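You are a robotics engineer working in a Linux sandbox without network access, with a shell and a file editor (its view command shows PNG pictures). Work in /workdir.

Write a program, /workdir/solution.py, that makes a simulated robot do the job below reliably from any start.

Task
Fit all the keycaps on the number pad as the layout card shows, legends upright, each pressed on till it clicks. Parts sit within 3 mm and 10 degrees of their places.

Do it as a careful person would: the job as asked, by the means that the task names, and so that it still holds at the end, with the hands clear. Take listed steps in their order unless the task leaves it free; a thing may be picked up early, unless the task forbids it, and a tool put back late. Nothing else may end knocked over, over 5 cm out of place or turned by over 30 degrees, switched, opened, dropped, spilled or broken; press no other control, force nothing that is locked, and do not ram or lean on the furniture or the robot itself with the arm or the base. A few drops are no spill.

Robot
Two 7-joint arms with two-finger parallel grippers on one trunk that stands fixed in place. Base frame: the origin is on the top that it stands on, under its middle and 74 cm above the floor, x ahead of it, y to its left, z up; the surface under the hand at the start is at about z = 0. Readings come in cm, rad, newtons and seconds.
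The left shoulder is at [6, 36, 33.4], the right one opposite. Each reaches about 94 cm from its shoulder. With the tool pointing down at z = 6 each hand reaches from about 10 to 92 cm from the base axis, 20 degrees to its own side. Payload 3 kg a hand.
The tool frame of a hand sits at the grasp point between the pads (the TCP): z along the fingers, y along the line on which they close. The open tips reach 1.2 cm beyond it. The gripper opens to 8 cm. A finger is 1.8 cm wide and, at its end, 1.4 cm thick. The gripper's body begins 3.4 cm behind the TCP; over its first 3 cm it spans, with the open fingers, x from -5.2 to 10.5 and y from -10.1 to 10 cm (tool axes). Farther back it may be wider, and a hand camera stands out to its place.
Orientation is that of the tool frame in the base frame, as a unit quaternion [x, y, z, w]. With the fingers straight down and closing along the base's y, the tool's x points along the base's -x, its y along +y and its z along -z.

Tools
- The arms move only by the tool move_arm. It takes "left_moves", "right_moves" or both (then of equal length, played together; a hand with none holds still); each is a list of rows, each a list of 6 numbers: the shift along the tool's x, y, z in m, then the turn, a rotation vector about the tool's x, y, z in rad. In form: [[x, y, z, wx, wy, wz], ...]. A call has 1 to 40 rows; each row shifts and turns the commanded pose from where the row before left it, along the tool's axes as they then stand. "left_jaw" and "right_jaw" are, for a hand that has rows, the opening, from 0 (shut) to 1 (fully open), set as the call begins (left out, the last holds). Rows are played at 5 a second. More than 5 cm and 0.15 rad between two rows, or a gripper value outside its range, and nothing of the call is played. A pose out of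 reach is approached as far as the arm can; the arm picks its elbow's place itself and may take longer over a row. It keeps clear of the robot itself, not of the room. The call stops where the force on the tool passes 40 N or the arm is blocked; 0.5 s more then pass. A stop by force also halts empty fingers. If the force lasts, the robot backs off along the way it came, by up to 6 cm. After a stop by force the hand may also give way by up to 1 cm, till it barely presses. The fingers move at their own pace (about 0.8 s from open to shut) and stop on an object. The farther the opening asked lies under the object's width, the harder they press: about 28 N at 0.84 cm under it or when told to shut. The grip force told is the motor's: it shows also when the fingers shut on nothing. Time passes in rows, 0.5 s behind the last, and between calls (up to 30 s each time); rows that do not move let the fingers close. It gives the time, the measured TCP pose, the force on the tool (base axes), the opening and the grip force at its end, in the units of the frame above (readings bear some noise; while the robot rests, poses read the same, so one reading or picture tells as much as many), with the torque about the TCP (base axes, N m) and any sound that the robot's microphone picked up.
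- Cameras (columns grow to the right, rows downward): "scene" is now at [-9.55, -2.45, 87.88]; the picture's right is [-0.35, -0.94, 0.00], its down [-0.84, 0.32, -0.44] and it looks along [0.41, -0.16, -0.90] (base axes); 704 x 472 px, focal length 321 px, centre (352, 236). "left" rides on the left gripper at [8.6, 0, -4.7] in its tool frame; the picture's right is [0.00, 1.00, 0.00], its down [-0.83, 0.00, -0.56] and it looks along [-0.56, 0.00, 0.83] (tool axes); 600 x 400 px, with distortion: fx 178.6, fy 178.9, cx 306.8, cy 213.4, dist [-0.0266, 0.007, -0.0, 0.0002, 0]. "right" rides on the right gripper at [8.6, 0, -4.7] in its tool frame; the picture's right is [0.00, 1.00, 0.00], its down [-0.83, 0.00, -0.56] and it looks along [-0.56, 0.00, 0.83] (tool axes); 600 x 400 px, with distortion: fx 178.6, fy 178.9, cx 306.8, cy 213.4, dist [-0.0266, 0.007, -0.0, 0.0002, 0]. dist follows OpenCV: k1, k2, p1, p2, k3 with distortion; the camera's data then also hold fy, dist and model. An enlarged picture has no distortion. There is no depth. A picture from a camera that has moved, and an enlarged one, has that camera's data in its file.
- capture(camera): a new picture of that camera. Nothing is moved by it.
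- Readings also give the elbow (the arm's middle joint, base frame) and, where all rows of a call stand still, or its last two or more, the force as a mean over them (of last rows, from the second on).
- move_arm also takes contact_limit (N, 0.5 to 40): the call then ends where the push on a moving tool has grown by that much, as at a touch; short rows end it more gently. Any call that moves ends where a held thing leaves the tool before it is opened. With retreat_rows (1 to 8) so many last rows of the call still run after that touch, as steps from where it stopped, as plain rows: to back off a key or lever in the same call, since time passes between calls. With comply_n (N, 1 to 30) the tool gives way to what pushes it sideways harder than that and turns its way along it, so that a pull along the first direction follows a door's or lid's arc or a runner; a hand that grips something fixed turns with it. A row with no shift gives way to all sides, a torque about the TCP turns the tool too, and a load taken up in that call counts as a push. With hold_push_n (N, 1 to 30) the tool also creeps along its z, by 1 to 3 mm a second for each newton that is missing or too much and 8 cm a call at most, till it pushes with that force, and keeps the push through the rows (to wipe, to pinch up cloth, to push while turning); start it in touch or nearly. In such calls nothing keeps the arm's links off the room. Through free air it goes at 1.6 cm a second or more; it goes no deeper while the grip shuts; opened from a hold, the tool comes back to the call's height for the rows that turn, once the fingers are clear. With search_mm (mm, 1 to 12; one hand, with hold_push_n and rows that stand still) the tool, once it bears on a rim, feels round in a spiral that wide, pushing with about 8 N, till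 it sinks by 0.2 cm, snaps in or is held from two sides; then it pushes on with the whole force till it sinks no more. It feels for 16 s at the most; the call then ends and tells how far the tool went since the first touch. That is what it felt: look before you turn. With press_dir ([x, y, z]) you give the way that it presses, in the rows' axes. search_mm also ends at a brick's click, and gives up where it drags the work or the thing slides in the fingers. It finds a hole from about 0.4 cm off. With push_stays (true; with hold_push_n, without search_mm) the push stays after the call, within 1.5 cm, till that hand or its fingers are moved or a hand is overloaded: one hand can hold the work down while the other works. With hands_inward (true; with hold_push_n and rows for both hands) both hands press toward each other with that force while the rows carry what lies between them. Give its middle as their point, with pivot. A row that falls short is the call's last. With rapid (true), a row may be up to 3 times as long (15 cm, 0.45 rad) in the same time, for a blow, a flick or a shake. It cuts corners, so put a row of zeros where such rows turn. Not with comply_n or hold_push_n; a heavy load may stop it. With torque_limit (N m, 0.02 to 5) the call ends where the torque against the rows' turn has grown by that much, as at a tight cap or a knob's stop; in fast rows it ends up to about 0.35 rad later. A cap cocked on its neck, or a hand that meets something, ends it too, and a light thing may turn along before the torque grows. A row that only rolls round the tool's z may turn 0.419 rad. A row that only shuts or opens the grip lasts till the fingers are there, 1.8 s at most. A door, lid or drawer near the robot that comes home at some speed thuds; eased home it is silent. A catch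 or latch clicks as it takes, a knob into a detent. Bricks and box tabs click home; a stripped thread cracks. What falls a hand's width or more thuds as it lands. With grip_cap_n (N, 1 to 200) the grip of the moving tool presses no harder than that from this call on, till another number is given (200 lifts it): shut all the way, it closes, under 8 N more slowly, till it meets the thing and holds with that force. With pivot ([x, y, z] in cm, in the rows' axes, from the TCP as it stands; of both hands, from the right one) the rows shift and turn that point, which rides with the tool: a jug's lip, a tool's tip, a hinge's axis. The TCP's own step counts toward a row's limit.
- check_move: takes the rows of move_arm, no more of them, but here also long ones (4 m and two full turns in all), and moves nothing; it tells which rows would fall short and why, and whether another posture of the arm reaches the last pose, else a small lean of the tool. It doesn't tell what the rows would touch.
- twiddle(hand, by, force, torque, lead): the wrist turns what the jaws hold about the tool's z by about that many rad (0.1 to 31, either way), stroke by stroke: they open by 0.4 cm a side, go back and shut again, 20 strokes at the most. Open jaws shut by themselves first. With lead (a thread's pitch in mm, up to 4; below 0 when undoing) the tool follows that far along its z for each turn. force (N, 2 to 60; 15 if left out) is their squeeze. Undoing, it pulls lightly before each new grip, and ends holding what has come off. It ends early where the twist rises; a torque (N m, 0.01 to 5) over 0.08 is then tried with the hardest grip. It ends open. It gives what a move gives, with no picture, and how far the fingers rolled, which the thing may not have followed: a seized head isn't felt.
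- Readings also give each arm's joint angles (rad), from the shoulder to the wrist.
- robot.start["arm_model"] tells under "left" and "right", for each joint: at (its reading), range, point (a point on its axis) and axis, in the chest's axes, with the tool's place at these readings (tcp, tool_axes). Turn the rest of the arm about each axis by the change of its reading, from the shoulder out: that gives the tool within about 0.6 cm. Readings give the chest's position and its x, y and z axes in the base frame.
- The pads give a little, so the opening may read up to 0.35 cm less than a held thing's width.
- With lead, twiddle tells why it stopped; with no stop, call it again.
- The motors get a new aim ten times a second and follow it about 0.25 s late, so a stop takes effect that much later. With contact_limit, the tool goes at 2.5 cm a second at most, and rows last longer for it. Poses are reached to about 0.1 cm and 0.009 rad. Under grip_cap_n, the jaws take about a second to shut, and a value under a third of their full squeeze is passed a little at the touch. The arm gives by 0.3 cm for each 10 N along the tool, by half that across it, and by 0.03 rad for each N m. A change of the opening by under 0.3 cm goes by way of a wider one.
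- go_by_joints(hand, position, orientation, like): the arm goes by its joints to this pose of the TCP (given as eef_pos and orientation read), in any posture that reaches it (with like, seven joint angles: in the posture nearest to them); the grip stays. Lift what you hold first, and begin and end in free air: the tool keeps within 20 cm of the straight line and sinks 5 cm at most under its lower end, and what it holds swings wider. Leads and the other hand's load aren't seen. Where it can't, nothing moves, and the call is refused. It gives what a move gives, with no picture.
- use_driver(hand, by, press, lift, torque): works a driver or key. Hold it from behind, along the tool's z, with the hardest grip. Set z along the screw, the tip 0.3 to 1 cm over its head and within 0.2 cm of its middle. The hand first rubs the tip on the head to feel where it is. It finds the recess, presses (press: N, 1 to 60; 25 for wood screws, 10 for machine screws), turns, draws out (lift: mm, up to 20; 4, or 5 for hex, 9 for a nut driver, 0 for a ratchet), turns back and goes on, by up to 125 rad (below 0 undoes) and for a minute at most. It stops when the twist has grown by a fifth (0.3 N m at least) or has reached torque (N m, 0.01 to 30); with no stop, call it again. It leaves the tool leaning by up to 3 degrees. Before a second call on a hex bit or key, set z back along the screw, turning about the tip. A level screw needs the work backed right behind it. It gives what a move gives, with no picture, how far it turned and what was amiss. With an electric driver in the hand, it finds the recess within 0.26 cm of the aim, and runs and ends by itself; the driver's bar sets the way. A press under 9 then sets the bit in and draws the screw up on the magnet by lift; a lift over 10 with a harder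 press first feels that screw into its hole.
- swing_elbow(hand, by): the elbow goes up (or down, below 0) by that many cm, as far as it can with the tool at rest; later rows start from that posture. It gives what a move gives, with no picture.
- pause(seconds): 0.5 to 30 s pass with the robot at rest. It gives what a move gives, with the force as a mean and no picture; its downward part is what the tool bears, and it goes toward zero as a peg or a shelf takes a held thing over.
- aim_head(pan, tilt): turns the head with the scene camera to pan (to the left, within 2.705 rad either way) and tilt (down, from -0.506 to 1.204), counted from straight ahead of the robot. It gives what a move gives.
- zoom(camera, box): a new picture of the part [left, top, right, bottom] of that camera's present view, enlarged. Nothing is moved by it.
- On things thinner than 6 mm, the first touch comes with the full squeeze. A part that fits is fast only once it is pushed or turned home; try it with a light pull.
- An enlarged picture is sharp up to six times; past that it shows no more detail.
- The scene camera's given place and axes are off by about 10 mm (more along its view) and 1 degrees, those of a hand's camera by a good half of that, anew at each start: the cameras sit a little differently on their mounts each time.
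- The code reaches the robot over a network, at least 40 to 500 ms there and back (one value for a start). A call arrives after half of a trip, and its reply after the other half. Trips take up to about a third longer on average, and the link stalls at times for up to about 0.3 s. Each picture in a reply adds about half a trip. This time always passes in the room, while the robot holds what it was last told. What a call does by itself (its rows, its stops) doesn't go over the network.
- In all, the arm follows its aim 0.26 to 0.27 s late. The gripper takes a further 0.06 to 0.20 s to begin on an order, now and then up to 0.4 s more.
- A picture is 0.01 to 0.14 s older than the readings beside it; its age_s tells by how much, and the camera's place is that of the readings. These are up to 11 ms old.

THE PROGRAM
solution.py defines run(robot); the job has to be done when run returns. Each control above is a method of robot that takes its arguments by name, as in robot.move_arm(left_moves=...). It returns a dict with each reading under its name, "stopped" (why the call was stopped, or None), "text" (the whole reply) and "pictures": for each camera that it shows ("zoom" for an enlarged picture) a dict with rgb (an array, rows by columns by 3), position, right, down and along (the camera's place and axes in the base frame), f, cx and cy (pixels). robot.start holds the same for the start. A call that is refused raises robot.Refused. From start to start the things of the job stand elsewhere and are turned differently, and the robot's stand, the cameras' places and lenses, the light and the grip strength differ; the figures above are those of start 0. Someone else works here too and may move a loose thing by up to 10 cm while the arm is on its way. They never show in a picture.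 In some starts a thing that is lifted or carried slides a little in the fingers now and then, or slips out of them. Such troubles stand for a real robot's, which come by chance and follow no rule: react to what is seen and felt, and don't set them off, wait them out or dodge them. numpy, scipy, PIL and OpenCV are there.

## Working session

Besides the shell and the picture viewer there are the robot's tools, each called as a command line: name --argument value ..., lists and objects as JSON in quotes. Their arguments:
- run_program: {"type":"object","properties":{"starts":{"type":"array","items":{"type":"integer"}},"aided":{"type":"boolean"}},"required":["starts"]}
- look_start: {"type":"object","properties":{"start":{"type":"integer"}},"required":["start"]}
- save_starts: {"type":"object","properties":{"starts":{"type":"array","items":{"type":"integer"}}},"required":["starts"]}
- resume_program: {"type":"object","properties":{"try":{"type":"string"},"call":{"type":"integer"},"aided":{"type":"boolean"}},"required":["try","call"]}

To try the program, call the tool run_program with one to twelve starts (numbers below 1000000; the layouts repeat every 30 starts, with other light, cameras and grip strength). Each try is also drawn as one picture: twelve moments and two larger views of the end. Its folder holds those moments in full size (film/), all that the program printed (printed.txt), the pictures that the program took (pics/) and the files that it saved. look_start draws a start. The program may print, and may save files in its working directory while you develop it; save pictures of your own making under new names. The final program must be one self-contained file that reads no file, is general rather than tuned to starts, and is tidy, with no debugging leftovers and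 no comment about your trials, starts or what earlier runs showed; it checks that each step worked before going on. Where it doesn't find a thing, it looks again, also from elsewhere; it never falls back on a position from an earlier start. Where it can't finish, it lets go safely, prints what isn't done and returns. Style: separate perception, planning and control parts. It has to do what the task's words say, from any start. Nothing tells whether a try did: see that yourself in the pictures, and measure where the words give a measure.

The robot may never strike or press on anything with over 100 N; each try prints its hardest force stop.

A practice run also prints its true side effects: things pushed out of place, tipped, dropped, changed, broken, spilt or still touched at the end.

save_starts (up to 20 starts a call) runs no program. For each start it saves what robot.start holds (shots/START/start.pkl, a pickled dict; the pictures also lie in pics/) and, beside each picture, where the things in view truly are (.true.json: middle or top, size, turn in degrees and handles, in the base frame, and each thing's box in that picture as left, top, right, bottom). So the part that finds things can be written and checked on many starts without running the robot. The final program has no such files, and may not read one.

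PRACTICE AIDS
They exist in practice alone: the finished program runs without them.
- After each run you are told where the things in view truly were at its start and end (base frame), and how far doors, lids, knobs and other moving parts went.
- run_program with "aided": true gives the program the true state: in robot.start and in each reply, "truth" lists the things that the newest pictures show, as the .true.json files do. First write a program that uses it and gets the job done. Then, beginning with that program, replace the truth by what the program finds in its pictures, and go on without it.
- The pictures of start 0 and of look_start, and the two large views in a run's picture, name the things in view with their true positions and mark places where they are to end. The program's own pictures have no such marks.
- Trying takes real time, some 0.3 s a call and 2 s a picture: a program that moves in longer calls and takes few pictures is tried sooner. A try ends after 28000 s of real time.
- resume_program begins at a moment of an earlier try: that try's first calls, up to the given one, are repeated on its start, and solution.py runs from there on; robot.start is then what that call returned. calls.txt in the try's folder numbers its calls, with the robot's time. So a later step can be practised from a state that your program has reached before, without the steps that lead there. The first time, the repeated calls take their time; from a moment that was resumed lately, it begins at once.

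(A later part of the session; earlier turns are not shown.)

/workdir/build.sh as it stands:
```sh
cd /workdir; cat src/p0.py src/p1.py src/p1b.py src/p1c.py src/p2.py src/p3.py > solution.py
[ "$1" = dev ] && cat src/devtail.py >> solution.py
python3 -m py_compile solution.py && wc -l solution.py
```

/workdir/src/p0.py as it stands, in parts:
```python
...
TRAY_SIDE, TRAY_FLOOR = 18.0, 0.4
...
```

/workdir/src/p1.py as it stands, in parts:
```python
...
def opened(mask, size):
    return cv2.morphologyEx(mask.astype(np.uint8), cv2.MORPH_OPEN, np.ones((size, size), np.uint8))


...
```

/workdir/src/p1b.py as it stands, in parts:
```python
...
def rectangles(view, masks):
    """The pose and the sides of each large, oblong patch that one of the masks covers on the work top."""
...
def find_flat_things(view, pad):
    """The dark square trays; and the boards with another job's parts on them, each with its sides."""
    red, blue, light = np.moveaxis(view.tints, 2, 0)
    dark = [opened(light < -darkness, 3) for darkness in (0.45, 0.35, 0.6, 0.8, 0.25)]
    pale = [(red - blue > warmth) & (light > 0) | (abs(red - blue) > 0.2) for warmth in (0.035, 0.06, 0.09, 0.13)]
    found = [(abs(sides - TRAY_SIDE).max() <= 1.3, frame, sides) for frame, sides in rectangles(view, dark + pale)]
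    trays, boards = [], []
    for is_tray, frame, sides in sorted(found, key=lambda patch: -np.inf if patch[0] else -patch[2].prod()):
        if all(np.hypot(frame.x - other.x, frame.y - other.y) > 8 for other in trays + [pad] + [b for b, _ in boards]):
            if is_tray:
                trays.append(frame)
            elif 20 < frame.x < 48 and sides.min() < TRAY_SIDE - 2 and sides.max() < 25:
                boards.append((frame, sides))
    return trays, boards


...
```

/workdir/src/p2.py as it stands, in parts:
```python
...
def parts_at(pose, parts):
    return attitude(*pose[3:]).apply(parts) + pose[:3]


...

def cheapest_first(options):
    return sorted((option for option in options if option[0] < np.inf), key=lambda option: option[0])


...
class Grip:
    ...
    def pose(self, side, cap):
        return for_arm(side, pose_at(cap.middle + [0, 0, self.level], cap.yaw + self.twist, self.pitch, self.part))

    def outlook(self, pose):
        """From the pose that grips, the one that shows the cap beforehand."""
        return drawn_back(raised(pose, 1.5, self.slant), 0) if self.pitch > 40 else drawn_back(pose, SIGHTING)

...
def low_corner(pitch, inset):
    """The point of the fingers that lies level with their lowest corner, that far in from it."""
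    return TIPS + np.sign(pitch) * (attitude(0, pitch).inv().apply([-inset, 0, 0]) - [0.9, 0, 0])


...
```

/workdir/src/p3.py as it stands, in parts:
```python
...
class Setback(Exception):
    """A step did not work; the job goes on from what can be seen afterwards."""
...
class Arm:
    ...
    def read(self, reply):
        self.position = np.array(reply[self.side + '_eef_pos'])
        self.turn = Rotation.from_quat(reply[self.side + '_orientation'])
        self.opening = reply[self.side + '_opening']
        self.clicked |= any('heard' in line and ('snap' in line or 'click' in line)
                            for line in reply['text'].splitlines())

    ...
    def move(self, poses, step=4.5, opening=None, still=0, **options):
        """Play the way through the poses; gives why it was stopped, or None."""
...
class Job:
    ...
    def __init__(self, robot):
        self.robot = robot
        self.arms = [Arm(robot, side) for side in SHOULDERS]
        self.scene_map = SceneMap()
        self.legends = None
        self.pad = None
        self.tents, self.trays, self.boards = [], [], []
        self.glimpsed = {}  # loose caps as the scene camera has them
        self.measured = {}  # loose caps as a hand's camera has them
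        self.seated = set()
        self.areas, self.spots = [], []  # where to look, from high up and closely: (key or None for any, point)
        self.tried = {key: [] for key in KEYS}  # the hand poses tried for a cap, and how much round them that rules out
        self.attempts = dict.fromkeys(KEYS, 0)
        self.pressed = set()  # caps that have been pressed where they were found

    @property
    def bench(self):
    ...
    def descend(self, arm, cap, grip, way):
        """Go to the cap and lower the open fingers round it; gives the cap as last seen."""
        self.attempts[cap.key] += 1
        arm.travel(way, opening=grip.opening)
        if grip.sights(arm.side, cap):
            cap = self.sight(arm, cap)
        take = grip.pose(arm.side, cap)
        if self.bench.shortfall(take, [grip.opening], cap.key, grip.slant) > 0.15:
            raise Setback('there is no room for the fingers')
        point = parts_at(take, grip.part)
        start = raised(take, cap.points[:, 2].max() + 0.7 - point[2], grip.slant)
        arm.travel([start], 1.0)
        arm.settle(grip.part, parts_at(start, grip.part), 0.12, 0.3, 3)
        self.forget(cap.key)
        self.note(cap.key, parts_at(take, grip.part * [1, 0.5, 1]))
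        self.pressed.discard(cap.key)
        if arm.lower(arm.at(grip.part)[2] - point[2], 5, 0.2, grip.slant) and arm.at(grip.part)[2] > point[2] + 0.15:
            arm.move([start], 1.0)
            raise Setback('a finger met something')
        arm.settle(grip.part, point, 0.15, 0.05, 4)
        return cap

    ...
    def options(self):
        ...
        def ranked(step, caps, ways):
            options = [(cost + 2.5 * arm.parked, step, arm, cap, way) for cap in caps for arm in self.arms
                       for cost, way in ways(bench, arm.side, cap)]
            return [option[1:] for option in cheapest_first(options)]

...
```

```bash
cd /workdir; python3 - <<'E'
import re
p='src/p2.py'; s=open(p).read()
s=s.replace('''    def outlook(self, pose):
        """From the pose that grips''','''    def feet(self, side, cap):
        """Where the two open fingers come lowest."""
        aside = np.array([0, self.opening / 2 + 0.7, 0])
        return parts_at(self.pose(side, cap), low_corner(self.pitch, 0) + [aside, -aside])

    def outlook(self, pose):
        """From the pose that grips''')
s=s.replace('''def cheapest_first(options):''','''def bump_cost(bumps, side, cap, way):
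    """What it costs to bring the fingers down near places where they have met something."""
    if not bumps or not isinstance(way, Grip):
        return 0
    return 3 * sum((np.linalg.norm((bumps - foot)[:, :2], axis=1) < 1.5).sum() for foot in way.feet(side, cap))


def cheapest_first(options):''')
open(p,'w').write(s)
p='src/p3.py'; s=open(p).read()
s=s.replace('''        self.pressed = set()  # caps that have been pressed where they were found
''','''        self.pressed = set()  # caps that have been pressed where they were found
        self.bumps = []  # places where a finger may have met something
''')
s=s.replace('''            arm.move([start], 1.0)
            raise Setback('a finger met something')''','''            self.bumps.extend(grip.feet(arm.side, cap))
            arm.move([start], 1.0)
            raise Setback('a finger met something')''')
s=s.replace('''            options = [(cost + 2.5 * arm.parked, step, arm, cap, way) for cap in caps for arm in self.arms
                       for cost, way in ways(bench, arm.side, cap)]''','''            options = [(cost + 2.5 * arm.parked + bump_cost(self.bumps, arm.side, cap, way), step, arm, cap, way)
                       for cap in caps for arm in self.arms for cost, way in ways(bench, arm.side, cap)]''')
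open(p,'w').write(s)
E
sh build.sh dev; cat v58.py; ls runs | tail -30; grep -n "met something" -B8 runs/050_start5111/log.txt | head -60
```

```text
2051 solution.py
from v52 import *
def show(run,i):
    q=pic(run,i); wide=View(q); tiles=[View(pic(run,j)) for j in range(i+1,i+13)]
    pad=find_pad(tiles,{},(5,48,-35,35)); trays,boards=find_flat_things(wide,pad)
    print(run,pad,trays,boards)
    xs,ys=np.arange(60,0,-0.1),np.arange(66,-50,-0.1); g=np.dstack([*np.meshgrid(xs,ys,indexing='ij'),np.full((len(xs),len(ys)),0.6)])
    im=wide.sample(wide.rgb,g).copy()
    for f,s in [(t,np.array([18,18])) for t in trays]+boards:
        P=f.place(np.array([[-1,-1],[1,-1],[1,1],[-1,1]])*s/2,0); cv2.polylines(im,[np.int32(np.c_[(66-P[:,1])*10,(60-P[:,0])*10])],True,(255,0,0))
    return im
if __name__=='__main__': sheet([show(r,3) for r in sys.argv[1:]],1,scale=.9)
046_start5026
046_start5027
046_start5028
046_start5030
046_start5036
048_start5027
049_start5025
049_start5029
049_start5030
049_start5031
049_start5032
049_start5033
049_start5035
049_start5038
049_start5039
049_start5043
049_start5045
049_start5049
050_start5023
050_start5030
050_start5100
050_start5101
050_start5102
050_start5104
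050_start5106
050_start5107
050_start5110
050_start5111
050_start5113
050_start5114
139-[488 p78 822s] seat right three [21.6, 41.2, 0.8] 155 tilt 0 (180, 15, 1.4, 0.12, [-0.71, 0.0], 0, '')
140-[488 p78 822s]   refused
141-[488 p78 822s] inspect [21.2, 35.6, 0.8] ['six']
142-[491 p79 826s]   still missing []
143-[491 p79 826s]   enter left
144-[499 p79 853s] fetch left six [21.2, 35.6, 0.6] 13 tilt 0 (300, 47, 2.38, -0.2, [-0.9, -2.36], 0, 'push')
145-[502 p80 860s]   sight [21.14, 35.61, 0.0] 12.2 ('err', [-0.06, 0.01, -0.03], 0.2, 'tilt', 0)
146-[505 p80 865s]     lower 5 True pinch 1.91 F [-0.7, 0.0, 1.8] 
147:[506 p80 866s] !! setback: a finger met something
148-[507 p80 868s]   enter left
149-[509 p80 873s] inspect [22.0, 36.4, 0.4] ['six']
150-[512 p81 876s]   still missing []
151-[512 p81 876s] fetch left six [21.1, 35.6, 0.6] 13 tilt 0 (300, 51, 2.38, -0.15, [-0.9, -2.36], 0, 'push')
152-[515 p82 882s]   sight [21.14, 35.58, 0.0] 12.2 ('err', [-0.06, -0.02, -0.03], 0.2, 'tilt', 0)
153-[519 p82 887s]     lower 5 True pinch 1.47 F [1.8, -0.5, 0.3] 
154:[520 p82 888s] !! setback: a finger met something
155-[521 p82 890s]   enter left
156-[523 p82 895s] inspect [22.0, 36.4, 0.4] ['six']
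157-[526 p83 899s]   still missing []
158-[526 p83 899s] fetch left six [21.1, 35.6, 0.6] 13 tilt 0 (300, 43, 2.38, -0.2, [-0.9, -2.36], 0, 'push')
159-[529 p84 904s]   sight [21.14, 35.62, 0.0] 12.4 ('err', [-0.06, 0.02, -0.03], 0.4, 'tilt', 0)
160-[532 p84 908s]     lower 5 True pinch 1.61 F [0.6, -0.1, 0.4] 
161:[533 p84 909s] !! setback: a finger met something
162-[534 p84 911s]   enter left
163-[536 p84 916s] inspect [22.0, 36.4, 0.4] ['six']
164-[539 p85 920s]   still missing []
165-[539 p85 920s] fetch left six [21.1, 35.6, 0.6] 13 tilt 0 (300, 36, 2.38, -0.2, [-0.9, -2.36], 0, 'push')
166-[542 p86 925s]   sight [21.13, 35.63, 0.0] 12.2 ('err', [-0.07, 0.03, -0.03], 0.2, 'tilt', 0)
167-[546 p86 930s]     lower 5 True pinch 1.67 F [1.1, -1.4, 1.5] 
168:[547 p86 931s] !! setback: a finger met something
169-[550 p86 936s]   enter left
170-[552 p86 941s] inspect [22.0, 36.4, 0.4] ['six']
171-[555 p87 945s]   still missing []
172-[555 p87 945s] fetch left six [21.1, 35.6, 0.6] 13 tilt 0 (315, 47, 2.45, -0.2, [-0.9, -2.33], 0, 'push')
173-[558 p88 951s]   sight [21.16, 35.61, 0.0] 12.2 ('err', [-0.04, 0.01, -0.03], 0.2, 'tilt', 0)
174-[560 p88 955s]     lower 5 True pinch 1.05 F [-0.8, 0.4, 0.1] 
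175:[561 p88 956s] !! setback: a finger met something
--
179-[589 p102 994s]   track [0.01, 0.09, 0.25] 17
180-[589 p102 994s]   track [-0.0, -0.0, 0.03] 17
181-[589 p102 994s]   pad Pad(x=27.415495941367205, y=8.459909774046015, yaw=-89.72694218370695) 17
182-[589 p102 994s] inspect [21.2, 35.6, 0.8] ['six']
183-[592 p103 998s]   still missing []
184-[592 p103 998s] fetch left six [21.1, 35.6, 0.6] 13 tilt 0 (315, 43, 2.45, -0.2, [-0.9, -2.33], 0, 'push')
185-[595 p104 1005s]   sight [21.15, 35.62, 0.0] 12.0 ('err', [-0.05, 0.02, -0.03], -0.0, 'tilt', 0)
186-[598 p104 1010s]     lower 5 True pinch 0.81 F [0.1, -0.9, 0.6] 
187:[599 p104 1011s] !! setback: a finger met something
188-[600 p104 1013s]   enter left
189-[602 p104 1018s] inspect [21.8, 36.6, 0.4] ['six']
190-[605 p105 1022s]   still missing []
191-[605 p105 1022s] fetch left six [21.1, 35.6, 0.6] 12 tilt 0 (315, 36, 2.45, -0.2, [-0.9, -2.33], 0, 'push')
192-[608 p106 1027s]   sight [21.12, 35.61, 0.0] 12.3 ('err', [-0.08, 0.01, -0.03], 0.3, 'tilt', 0)
193-[612 p106 1034s]     lower 5 True pinch 0.85 F [0.3, -0.6, -0.2] 
194:[613 p106 1035s] !! setback: a finger met something
195-[614 p106 1040s]   enter left
196-[617 p106 1049s] inspect [21.8, 36.6, 0.4] ['six']
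197-[620 p107 1053s]   still missing []
198-[620 p107 1053s] fetch left six [21.1, 35.6, 0.6] 13 tilt 0 (300, 55, 2.38, 0.25, [-0.9, -2.36], 0, 'push')
199-[623 p108 1059s]   sight [21.16, 35.62, 0.0] 12.5 ('err', [-0.04, 0.02, -0.03], 0.5, 'tilt', 0)
200-[625 p108 1063s]     lower 5 True pinch 1.63 F [-0.5, -1.1, 1.9] 
```

```bash
cd /workdir; python3 v58.py $(ls -d runs/*_start4025 | tail -1 | xargs basename) 050_start5023 2>&1 | cut -c1-400
```

```text
044_start4025 Pad(x=np.float64(37.79999999999999), y=np.float64(6.200000000000671), yaw=87) [Frame(x=30.625, y=25.0, yaw=90.0), Frame(x=30.625, y=-8.25, yaw=90.0)] [(Frame(x=42.25, y=47.0, yaw=90.0), array([19. , 13.5]))]
050_start5023 Pad(x=np.float64(27.399999999999995), y=np.float64(12.600000000000762), yaw=-90) [Frame(x=29.875, y=29.5, yaw=90.0), Frame(x=29.946134567260742, y=-7.348925590515137, yaw=11.040940284729004)] [(Frame(x=41.75, y=51.5, yaw=90.0), array([19., 13.]))]
```

View /workdir/pics/m.png

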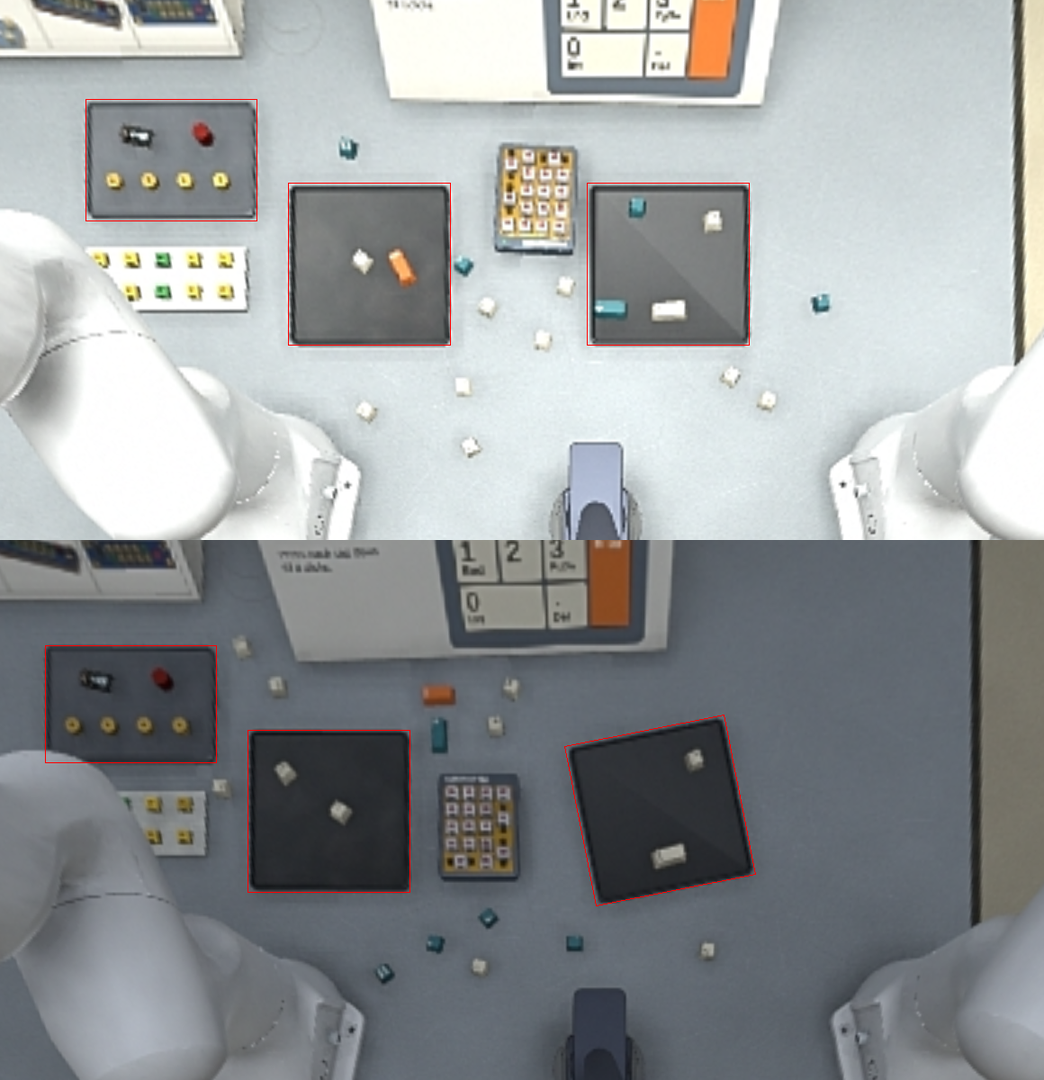

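```bash
cd /workdir; cat v60.py; sed -n 1,140p src/p1.py
```

```text
from v52 import *
seen=set(); out=[]
for run in sorted(os.listdir('runs')):
    if run[:3]<'036' or not os.path.exists(f'runs/{run}/log.txt'): continue
    s=int(run.split('start')[1]); t=open(f'runs/{run}/log.txt').read().replace('np.float64','')
    m=re.search(r'p(\d+) \d+s\] survey (Pad\(.*?yaw=.*?\))',t)
    if s in seen or not m: continue
    seen.add(s); wide=View(pic(run,int(m[1])-12)); trays,boards=find_flat_things(wide,eval(m[2]))
    y0=np.mean([t.y for t in trays])
    good=[b for b,sd in boards if b.y-y0>33 and 16<sd.max()<21]
    rest=[(round(b.x),round(b.y-y0),np.round(sd).tolist()) for b,sd in boards if b not in good]
    if len(good)!=2 or rest or len(trays)!=2: print(s,s%30,len(trays),[(round(b.x),round(b.y-y0)) for b in good],rest)
print(len(seen))

# ======================================================================================
# Perception
# ======================================================================================

class View:
    """A picture with its pinhole camera; `error` corrects the camera's stated mounting."""

    def __init__(self, picture, error=None):
        self.picture = picture
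        self.rgb = np.asarray(picture['rgb'])[..., :3]
        self.centre = np.array([picture['cx'], picture['cy']], float)
        self.correct(np.zeros(10) if error is None else error)
        self.grey = cv2.GaussianBlur(self.rgb.mean(2).astype(np.float32), (0, 0), 0.7)
        self._tints = None

    def correct(self, error):
        """error: shift and turn (rad) in the camera's axes, the focal length's share, and shift in the base frame."""
        axes = np.array([self.picture[k] for k in ('right', 'down', 'along')], float).T
        self.position = np.array(self.picture['position']) + axes @ error[:3] + error[7:]
        self.axes = axes @ Rotation.from_rotvec(error[3:6]).as_matrix()
        self.f = self.picture['f'] * (1 + error[6])
        return self

    def project(self, points):
        local = (np.asarray(points) - self.position) @ self.axes
        return local[..., :2] / np.maximum(local[..., 2:], 0.1) * self.f + self.centre

    def locate(self, pixels, z):
        """Where the pixels' rays meet the level z."""
        flat = (np.asarray(pixels, float) - self.centre) / self.f
        rays = np.concatenate([flat, np.ones_like(flat[..., :1])], -1) @ self.axes.T
        return self.position + rays * (z - self.position[2]) / np.minimum(rays[..., 2:], -0.02)

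    def scale(self, point):
        """Pixels to the cm at a point."""
        return self.f / np.linalg.norm(point - self.position)

    def shows(self, points, border=2):
        pixels = self.project(points)
        return np.all((pixels > border) & (pixels < np.array(self.rgb.shape[1::-1]) - border), -1)

    def sample(self, image, points):
        pixels = self.project(points).astype(np.float32)
        return cv2.remap(image, pixels[..., 0], pixels[..., 1], cv2.INTER_LINEAR)

    @property
    def tints(self):
        """Redness, blueness and brightness as logarithms, against the work top's grey."""
        if self._tints is None:
            log = np.log(cv2.GaussianBlur(self.rgb.astype(np.float32), (0, 0), 1.0) + 5)
            tints = np.dstack([log[..., 0] - log[..., 1], log[..., 2] - log[..., 1], log.mean(2)])
            rows, columns = np.mgrid[:tints.shape[0]:6, :tints.shape[1]:6]
            ground = self.locate(np.dstack([columns, rows]), 0)
            on_top = (abs(ground[..., 0] - 25) < 21) & (abs(ground[..., 1]) < 42)
            grey = tints[::6, ::6][on_top] if on_top.sum() > 200 else tints.reshape(-1, 3)
            self._tints = tints - np.median(grey, 0).astype(np.float32)
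        return self._tints

    def colours(self):
        """Masks of the three colours that the caps come in."""
        red, blue = self.tints[..., 0], self.tints[..., 1]
        return {'teal': red < -0.25,
                'orange': (red > 0.35) & (blue < -0.15),
                'cream': (red - blue > 0.11) & (red < 0.25) & (red > -0.05) & (blue > -0.5)}


def blobs(mask, least=8):
    """The outlines of a mask's patches."""
    outlines = cv2.findContours(mask.astype(np.uint8), cv2.RETR_CCOMP, cv2.CHAIN_APPROX_NONE)
    if not outlines[0]:
        return []
    return [o[:, 0] for o, link in zip(outlines[0], outlines[1][0])
            if link[3] < 0 and cv2.contourArea(o) >= least]


def middle(outline):
    moments = cv2.moments(cv2.convexHull(outline.astype(np.float32)))
    return np.array([moments['m10'], moments['m01']]) / max(moments['m00'], 1e-9)


def area(view, outline, z):
    """An outline's area in square cm, if it lies at the level z."""
    return cv2.contourArea(view.locate(cv2.convexHull(outline)[:, 0], z)[:, :2].astype(np.float32))


def opened(mask, size):
    return cv2.morphologyEx(mask.astype(np.uint8), cv2.MORPH_OPEN, np.ones((size, size), np.uint8))


def closed(mask, size):
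    return cv2.morphologyEx(mask.astype(np.uint8), cv2.MORPH_CLOSE, np.ones((size, size), np.uint8))


# ---- the layout card -----------------------------------------------------------------

TILE_SCALE = 1.24  # a cm of a cap's top, measured on the card's tiles at the pad's own size
FACE_CELL, FACE_CELLS = 0.03, np.arange(-19, 20)
SHADING = np.linalg.qr(np.transpose([np.outer(FACE_CELLS ** i, FACE_CELLS ** j).ravel()
                                     for i in range(4) for j in range(4 - i)]))[0].astype(np.float32)
LEGIBLE = 0.72


@dataclass
class Legend:
    colour: str
    pattern: np.ndarray


def patterns(picture):
    """Each piece of a picture that is as large as a cap's face, rid of shading, as a unit vector."""
    soft = cv2.GaussianBlur(picture - picture.mean(), (0, 0), 1.0)
    pieces = np.lib.stride_tricks.sliding_window_view(soft, [len(FACE_CELLS)] * 2).reshape(-1, len(SHADING))
    pieces = pieces - pieces @ SHADING @ SHADING.T
    return pieces / (np.linalg.norm(pieces, axis=1, keepdims=True) + 1)


def face_grid(key, margin):
    """Points on the printed part of a cap's top (a long cap's first square), as a picture."""
    reach = np.arange(FACE_CELLS[0] - margin, FACE_CELLS[-1] + margin + 1) * FACE_CELL
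    x, y = np.meshgrid(reach, -reach)
    extra = cap_size(key)
    return np.dstack([x - extra[0] / 2, y + extra[1] / 2, np.full_like(x, CAP_HEIGHT)])


def find_chart(view):
    """The picture box round the card's chart of keys: the largest teal patch with orange."""
    colours = view.colours()
    best = None
    for outline in blobs(closed(colours['teal'] | colours['orange'], 5), 150):
        x, y, w, h = cv2.boundingRect(outline)
        teal, orange = (colours[c][y:y + h, x:x + w].sum() for c in ('teal', 'orange'))
        if 0.15 * teal < orange < 0.5 * teal and 0.8 < h / w < 1.7 and (best is None or teal > best[0]):
            best = teal, (x - 0.1 * w, y - 0.1 * h, x + 1.1 * w, y + 1.1 * h)


def match_grid(seen):
    """The warp from the pad's frame to the tiles' middles, each key's tile, and the worst gap in pixels."""
    fits = []
```

```bash
cd /workdir; python3 v60.py > /tmp/a.txt; python3 - <<'E'
p='/workdir/src/p1b.py'; s=open(p).read()
s=s.replace('''    found = [(abs(sides - TRAY_SIDE).max() <= 1.3, frame, sides) for frame, sides in rectangles(view, dark + pale)]
''','''    yellow_parts = cv2.dilate(opened((blue < -0.3) & (red < 0.3), 2), np.ones((9, 9), np.uint8))
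    found = [(abs(sides - TRAY_SIDE).max() <= 1.3, frame, sides)
             for frame, sides in rectangles(view, dark + pale + [yellow_parts])]
''')
open(p,'w').write(s)
E
sh build.sh dev; python3 v60.py > /tmp/b.txt; diff /tmp/a.txt /tmp/b.txt; cat /tmp/b.txt
```

```text
2053 solution.py
1c1
< 14 14 2 [(43, 40)] [(29, 39, [15.0, 7.0])]
---
> 14 14 2 [(43, 40)] [(29, 39, [14.0, 8.0])]
4c4
< 13 13 2 [(41, 42)] [(27, 38, [8.0, 7.0])]
---
> 13 13 2 [(41, 42)] [(27, 41, [13.0, 7.0])]
6c6
< 3006 6 2 [(41, 39)] [(28, 37, [13.0, 7.0])]
---
> 3006 6 2 [(41, 39)] [(28, 38, [14.0, 8.0])]
8,9c8,9
< 3011 11 2 [(43, 40)] [(29, 39, [7.0, 14.0])]
< 3012 12 2 [(41, 39), (28, 40)] [(45, -58, [4.0, 25.0])]
---
> 3011 11 2 [(43, 40)] [(29, 39, [14.0, 8.0])]
> 3012 12 2 [(41, 39), (28, 39)] [(45, -58, [4.0, 25.0])]
12c12
< 3023 23 2 [(44, 40)] [(30, 36, [8.0, 7.0])]
---
> 3023 23 2 [(44, 40)] [(30, 35, [7.0, 8.0])]
15c15
< 3013 13 2 [(38, 40)] [(26, 36, [8.0, 6.0])]
---
> 3013 13 2 [(38, 40)] [(26, 39, [13.0, 7.0])]
20d19
< 4025 5 2 [(42, 39)] []
22c21
< 4028 8 2 [(42, 41), (29, 42)] [(45, -60, [8.0, 25.0])]
---
> 4028 8 2 [(42, 41), (28, 42)] [(45, -60, [8.0, 25.0])]
25d23
< 4061 11 2 [(42, 39)] [(29, 38, [15.0, 6.0])]
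31c29
< 5023 13 2 [(42, 40)] []
---
> 5023 13 2 [(42, 40)] [(29, 37, [10.0, 7.0])]
33c31
< 5033 23 2 [(45, 40)] [(31, 40, [14.0, 7.0])]
---
> 5033 23 2 [(45, 40)] [(31, 39, [14.0, 8.0])]
37c35
< 5106 6 2 [(42, 40)] [(29, 38, [14.0, 7.0])]
---
> 5106 6 2 [(42, 40)] [(29, 39, [14.0, 7.0])]
14 14 2 [(43, 40)] [(29, 39, [14.0, 8.0])]
24 24 2 [(39, 40), (26, 41)] [(30, 59, [10.0, 9.0])]
27 27 2 [(42, 39), (29, 40)] [(46, -59, [6.0, 23.0])]
13 13 2 [(41, 42)] [(27, 41, [13.0, 7.0])]
3 3 2 [(41, 40), (28, 41)] [(46, -58, [4.0, 24.0])]
3006 6 2 [(41, 39)] [(28, 38, [14.0, 8.0])]
3008 8 2 [(41, 41), (28, 42)] [(45, -59, [5.0, 25.0])]
3011 11 2 [(43, 40)] [(29, 39, [14.0, 8.0])]
3012 12 2 [(41, 39), (28, 39)] [(45, -58, [4.0, 25.0])]
3019 19 2 [(44, 40), (30, 40)] [(48, -59, [4.0, 20.0])]
3022 22 2 [(37, 40), (23, 40)] [(46, -60, [6.0, 24.0]), (48, -17, [7.0, 10.0])]
3023 23 2 [(44, 40)] [(30, 35, [7.0, 8.0])]
3025 25 2 [(45, 41), (31, 41)] [(47, -60, [21.0, 5.0])]
3042 12 2 [(42, 40), (29, 40)] [(47, -58, [2.0, 22.0])]
3013 13 2 [(38, 40)] [(26, 39, [13.0, 7.0])]
3055 25 2 [(42, 40), (28, 41)] [(46, -60, [8.0, 24.0])]
3060 0 2 [(38, 38), (26, 38)] [(45, -57, [7.0, 25.0])]
3085 25 2 [(42, 41), (28, 41)] [(45, -60, [7.0, 25.0])]
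4023 3 2 [(42, 40), (29, 41)] [(47, -58, [3.0, 22.0])]
4026 6 2 [(41, 38)] [(27, 36, [11.0, 8.0])]
4028 8 2 [(42, 41), (28, 42)] [(45, -60, [8.0, 25.0])]
4030 10 2 [(44, 40), (30, 40)] [(46, -64, [14.0, 24.0])]
4047 27 2 [(42, 39), (29, 40)] [(46, -58, [3.0, 24.0])]
4063 13 2 [(40, 41)] [(27, 39, [12.0, 7.0])]
4075 25 2 [(43, 40), (29, 41)] [(46, -60, [8.0, 24.0])]
5010 0 2 [(41, 39), (28, 40)] [(45, -59, [4.0, 25.0])]
5018 8 2 [(44, 41), (31, 42)] [(46, -59, [7.0, 24.0])]
5022 12 2 [(42, 40), (29, 40)] [(47, -58, [22.0, 4.0])]
5023 13 2 [(42, 40)] [(29, 37, [10.0, 7.0])]
5032 22 2 [(35, 39), (22, 39)] [(45, -17, [6.0, 9.0])]
5033 23 2 [(45, 40)] [(31, 39, [14.0, 8.0])]
5035 25 2 [(43, 41), (29, 41)] [(45, -60, [7.0, 25.0])]
5043 3 2 [(44, 41), (30, 41)] [(47, -58, [21.0, 3.0])]
5100 0 2 [(44, 39), (30, 40)] [(47, -59, [4.0, 21.0])]
5106 6 2 [(42, 40)] [(29, 39, [14.0, 7.0])]
5113 13 2 [(42, 41)] [(29, 39, [12.0, 8.0])]
95
```

```bash
cd /workdir; rm -rf old/src_051; cp -r src old/src_051; sh build.sh dev
```

```text
2053 solution.py
```

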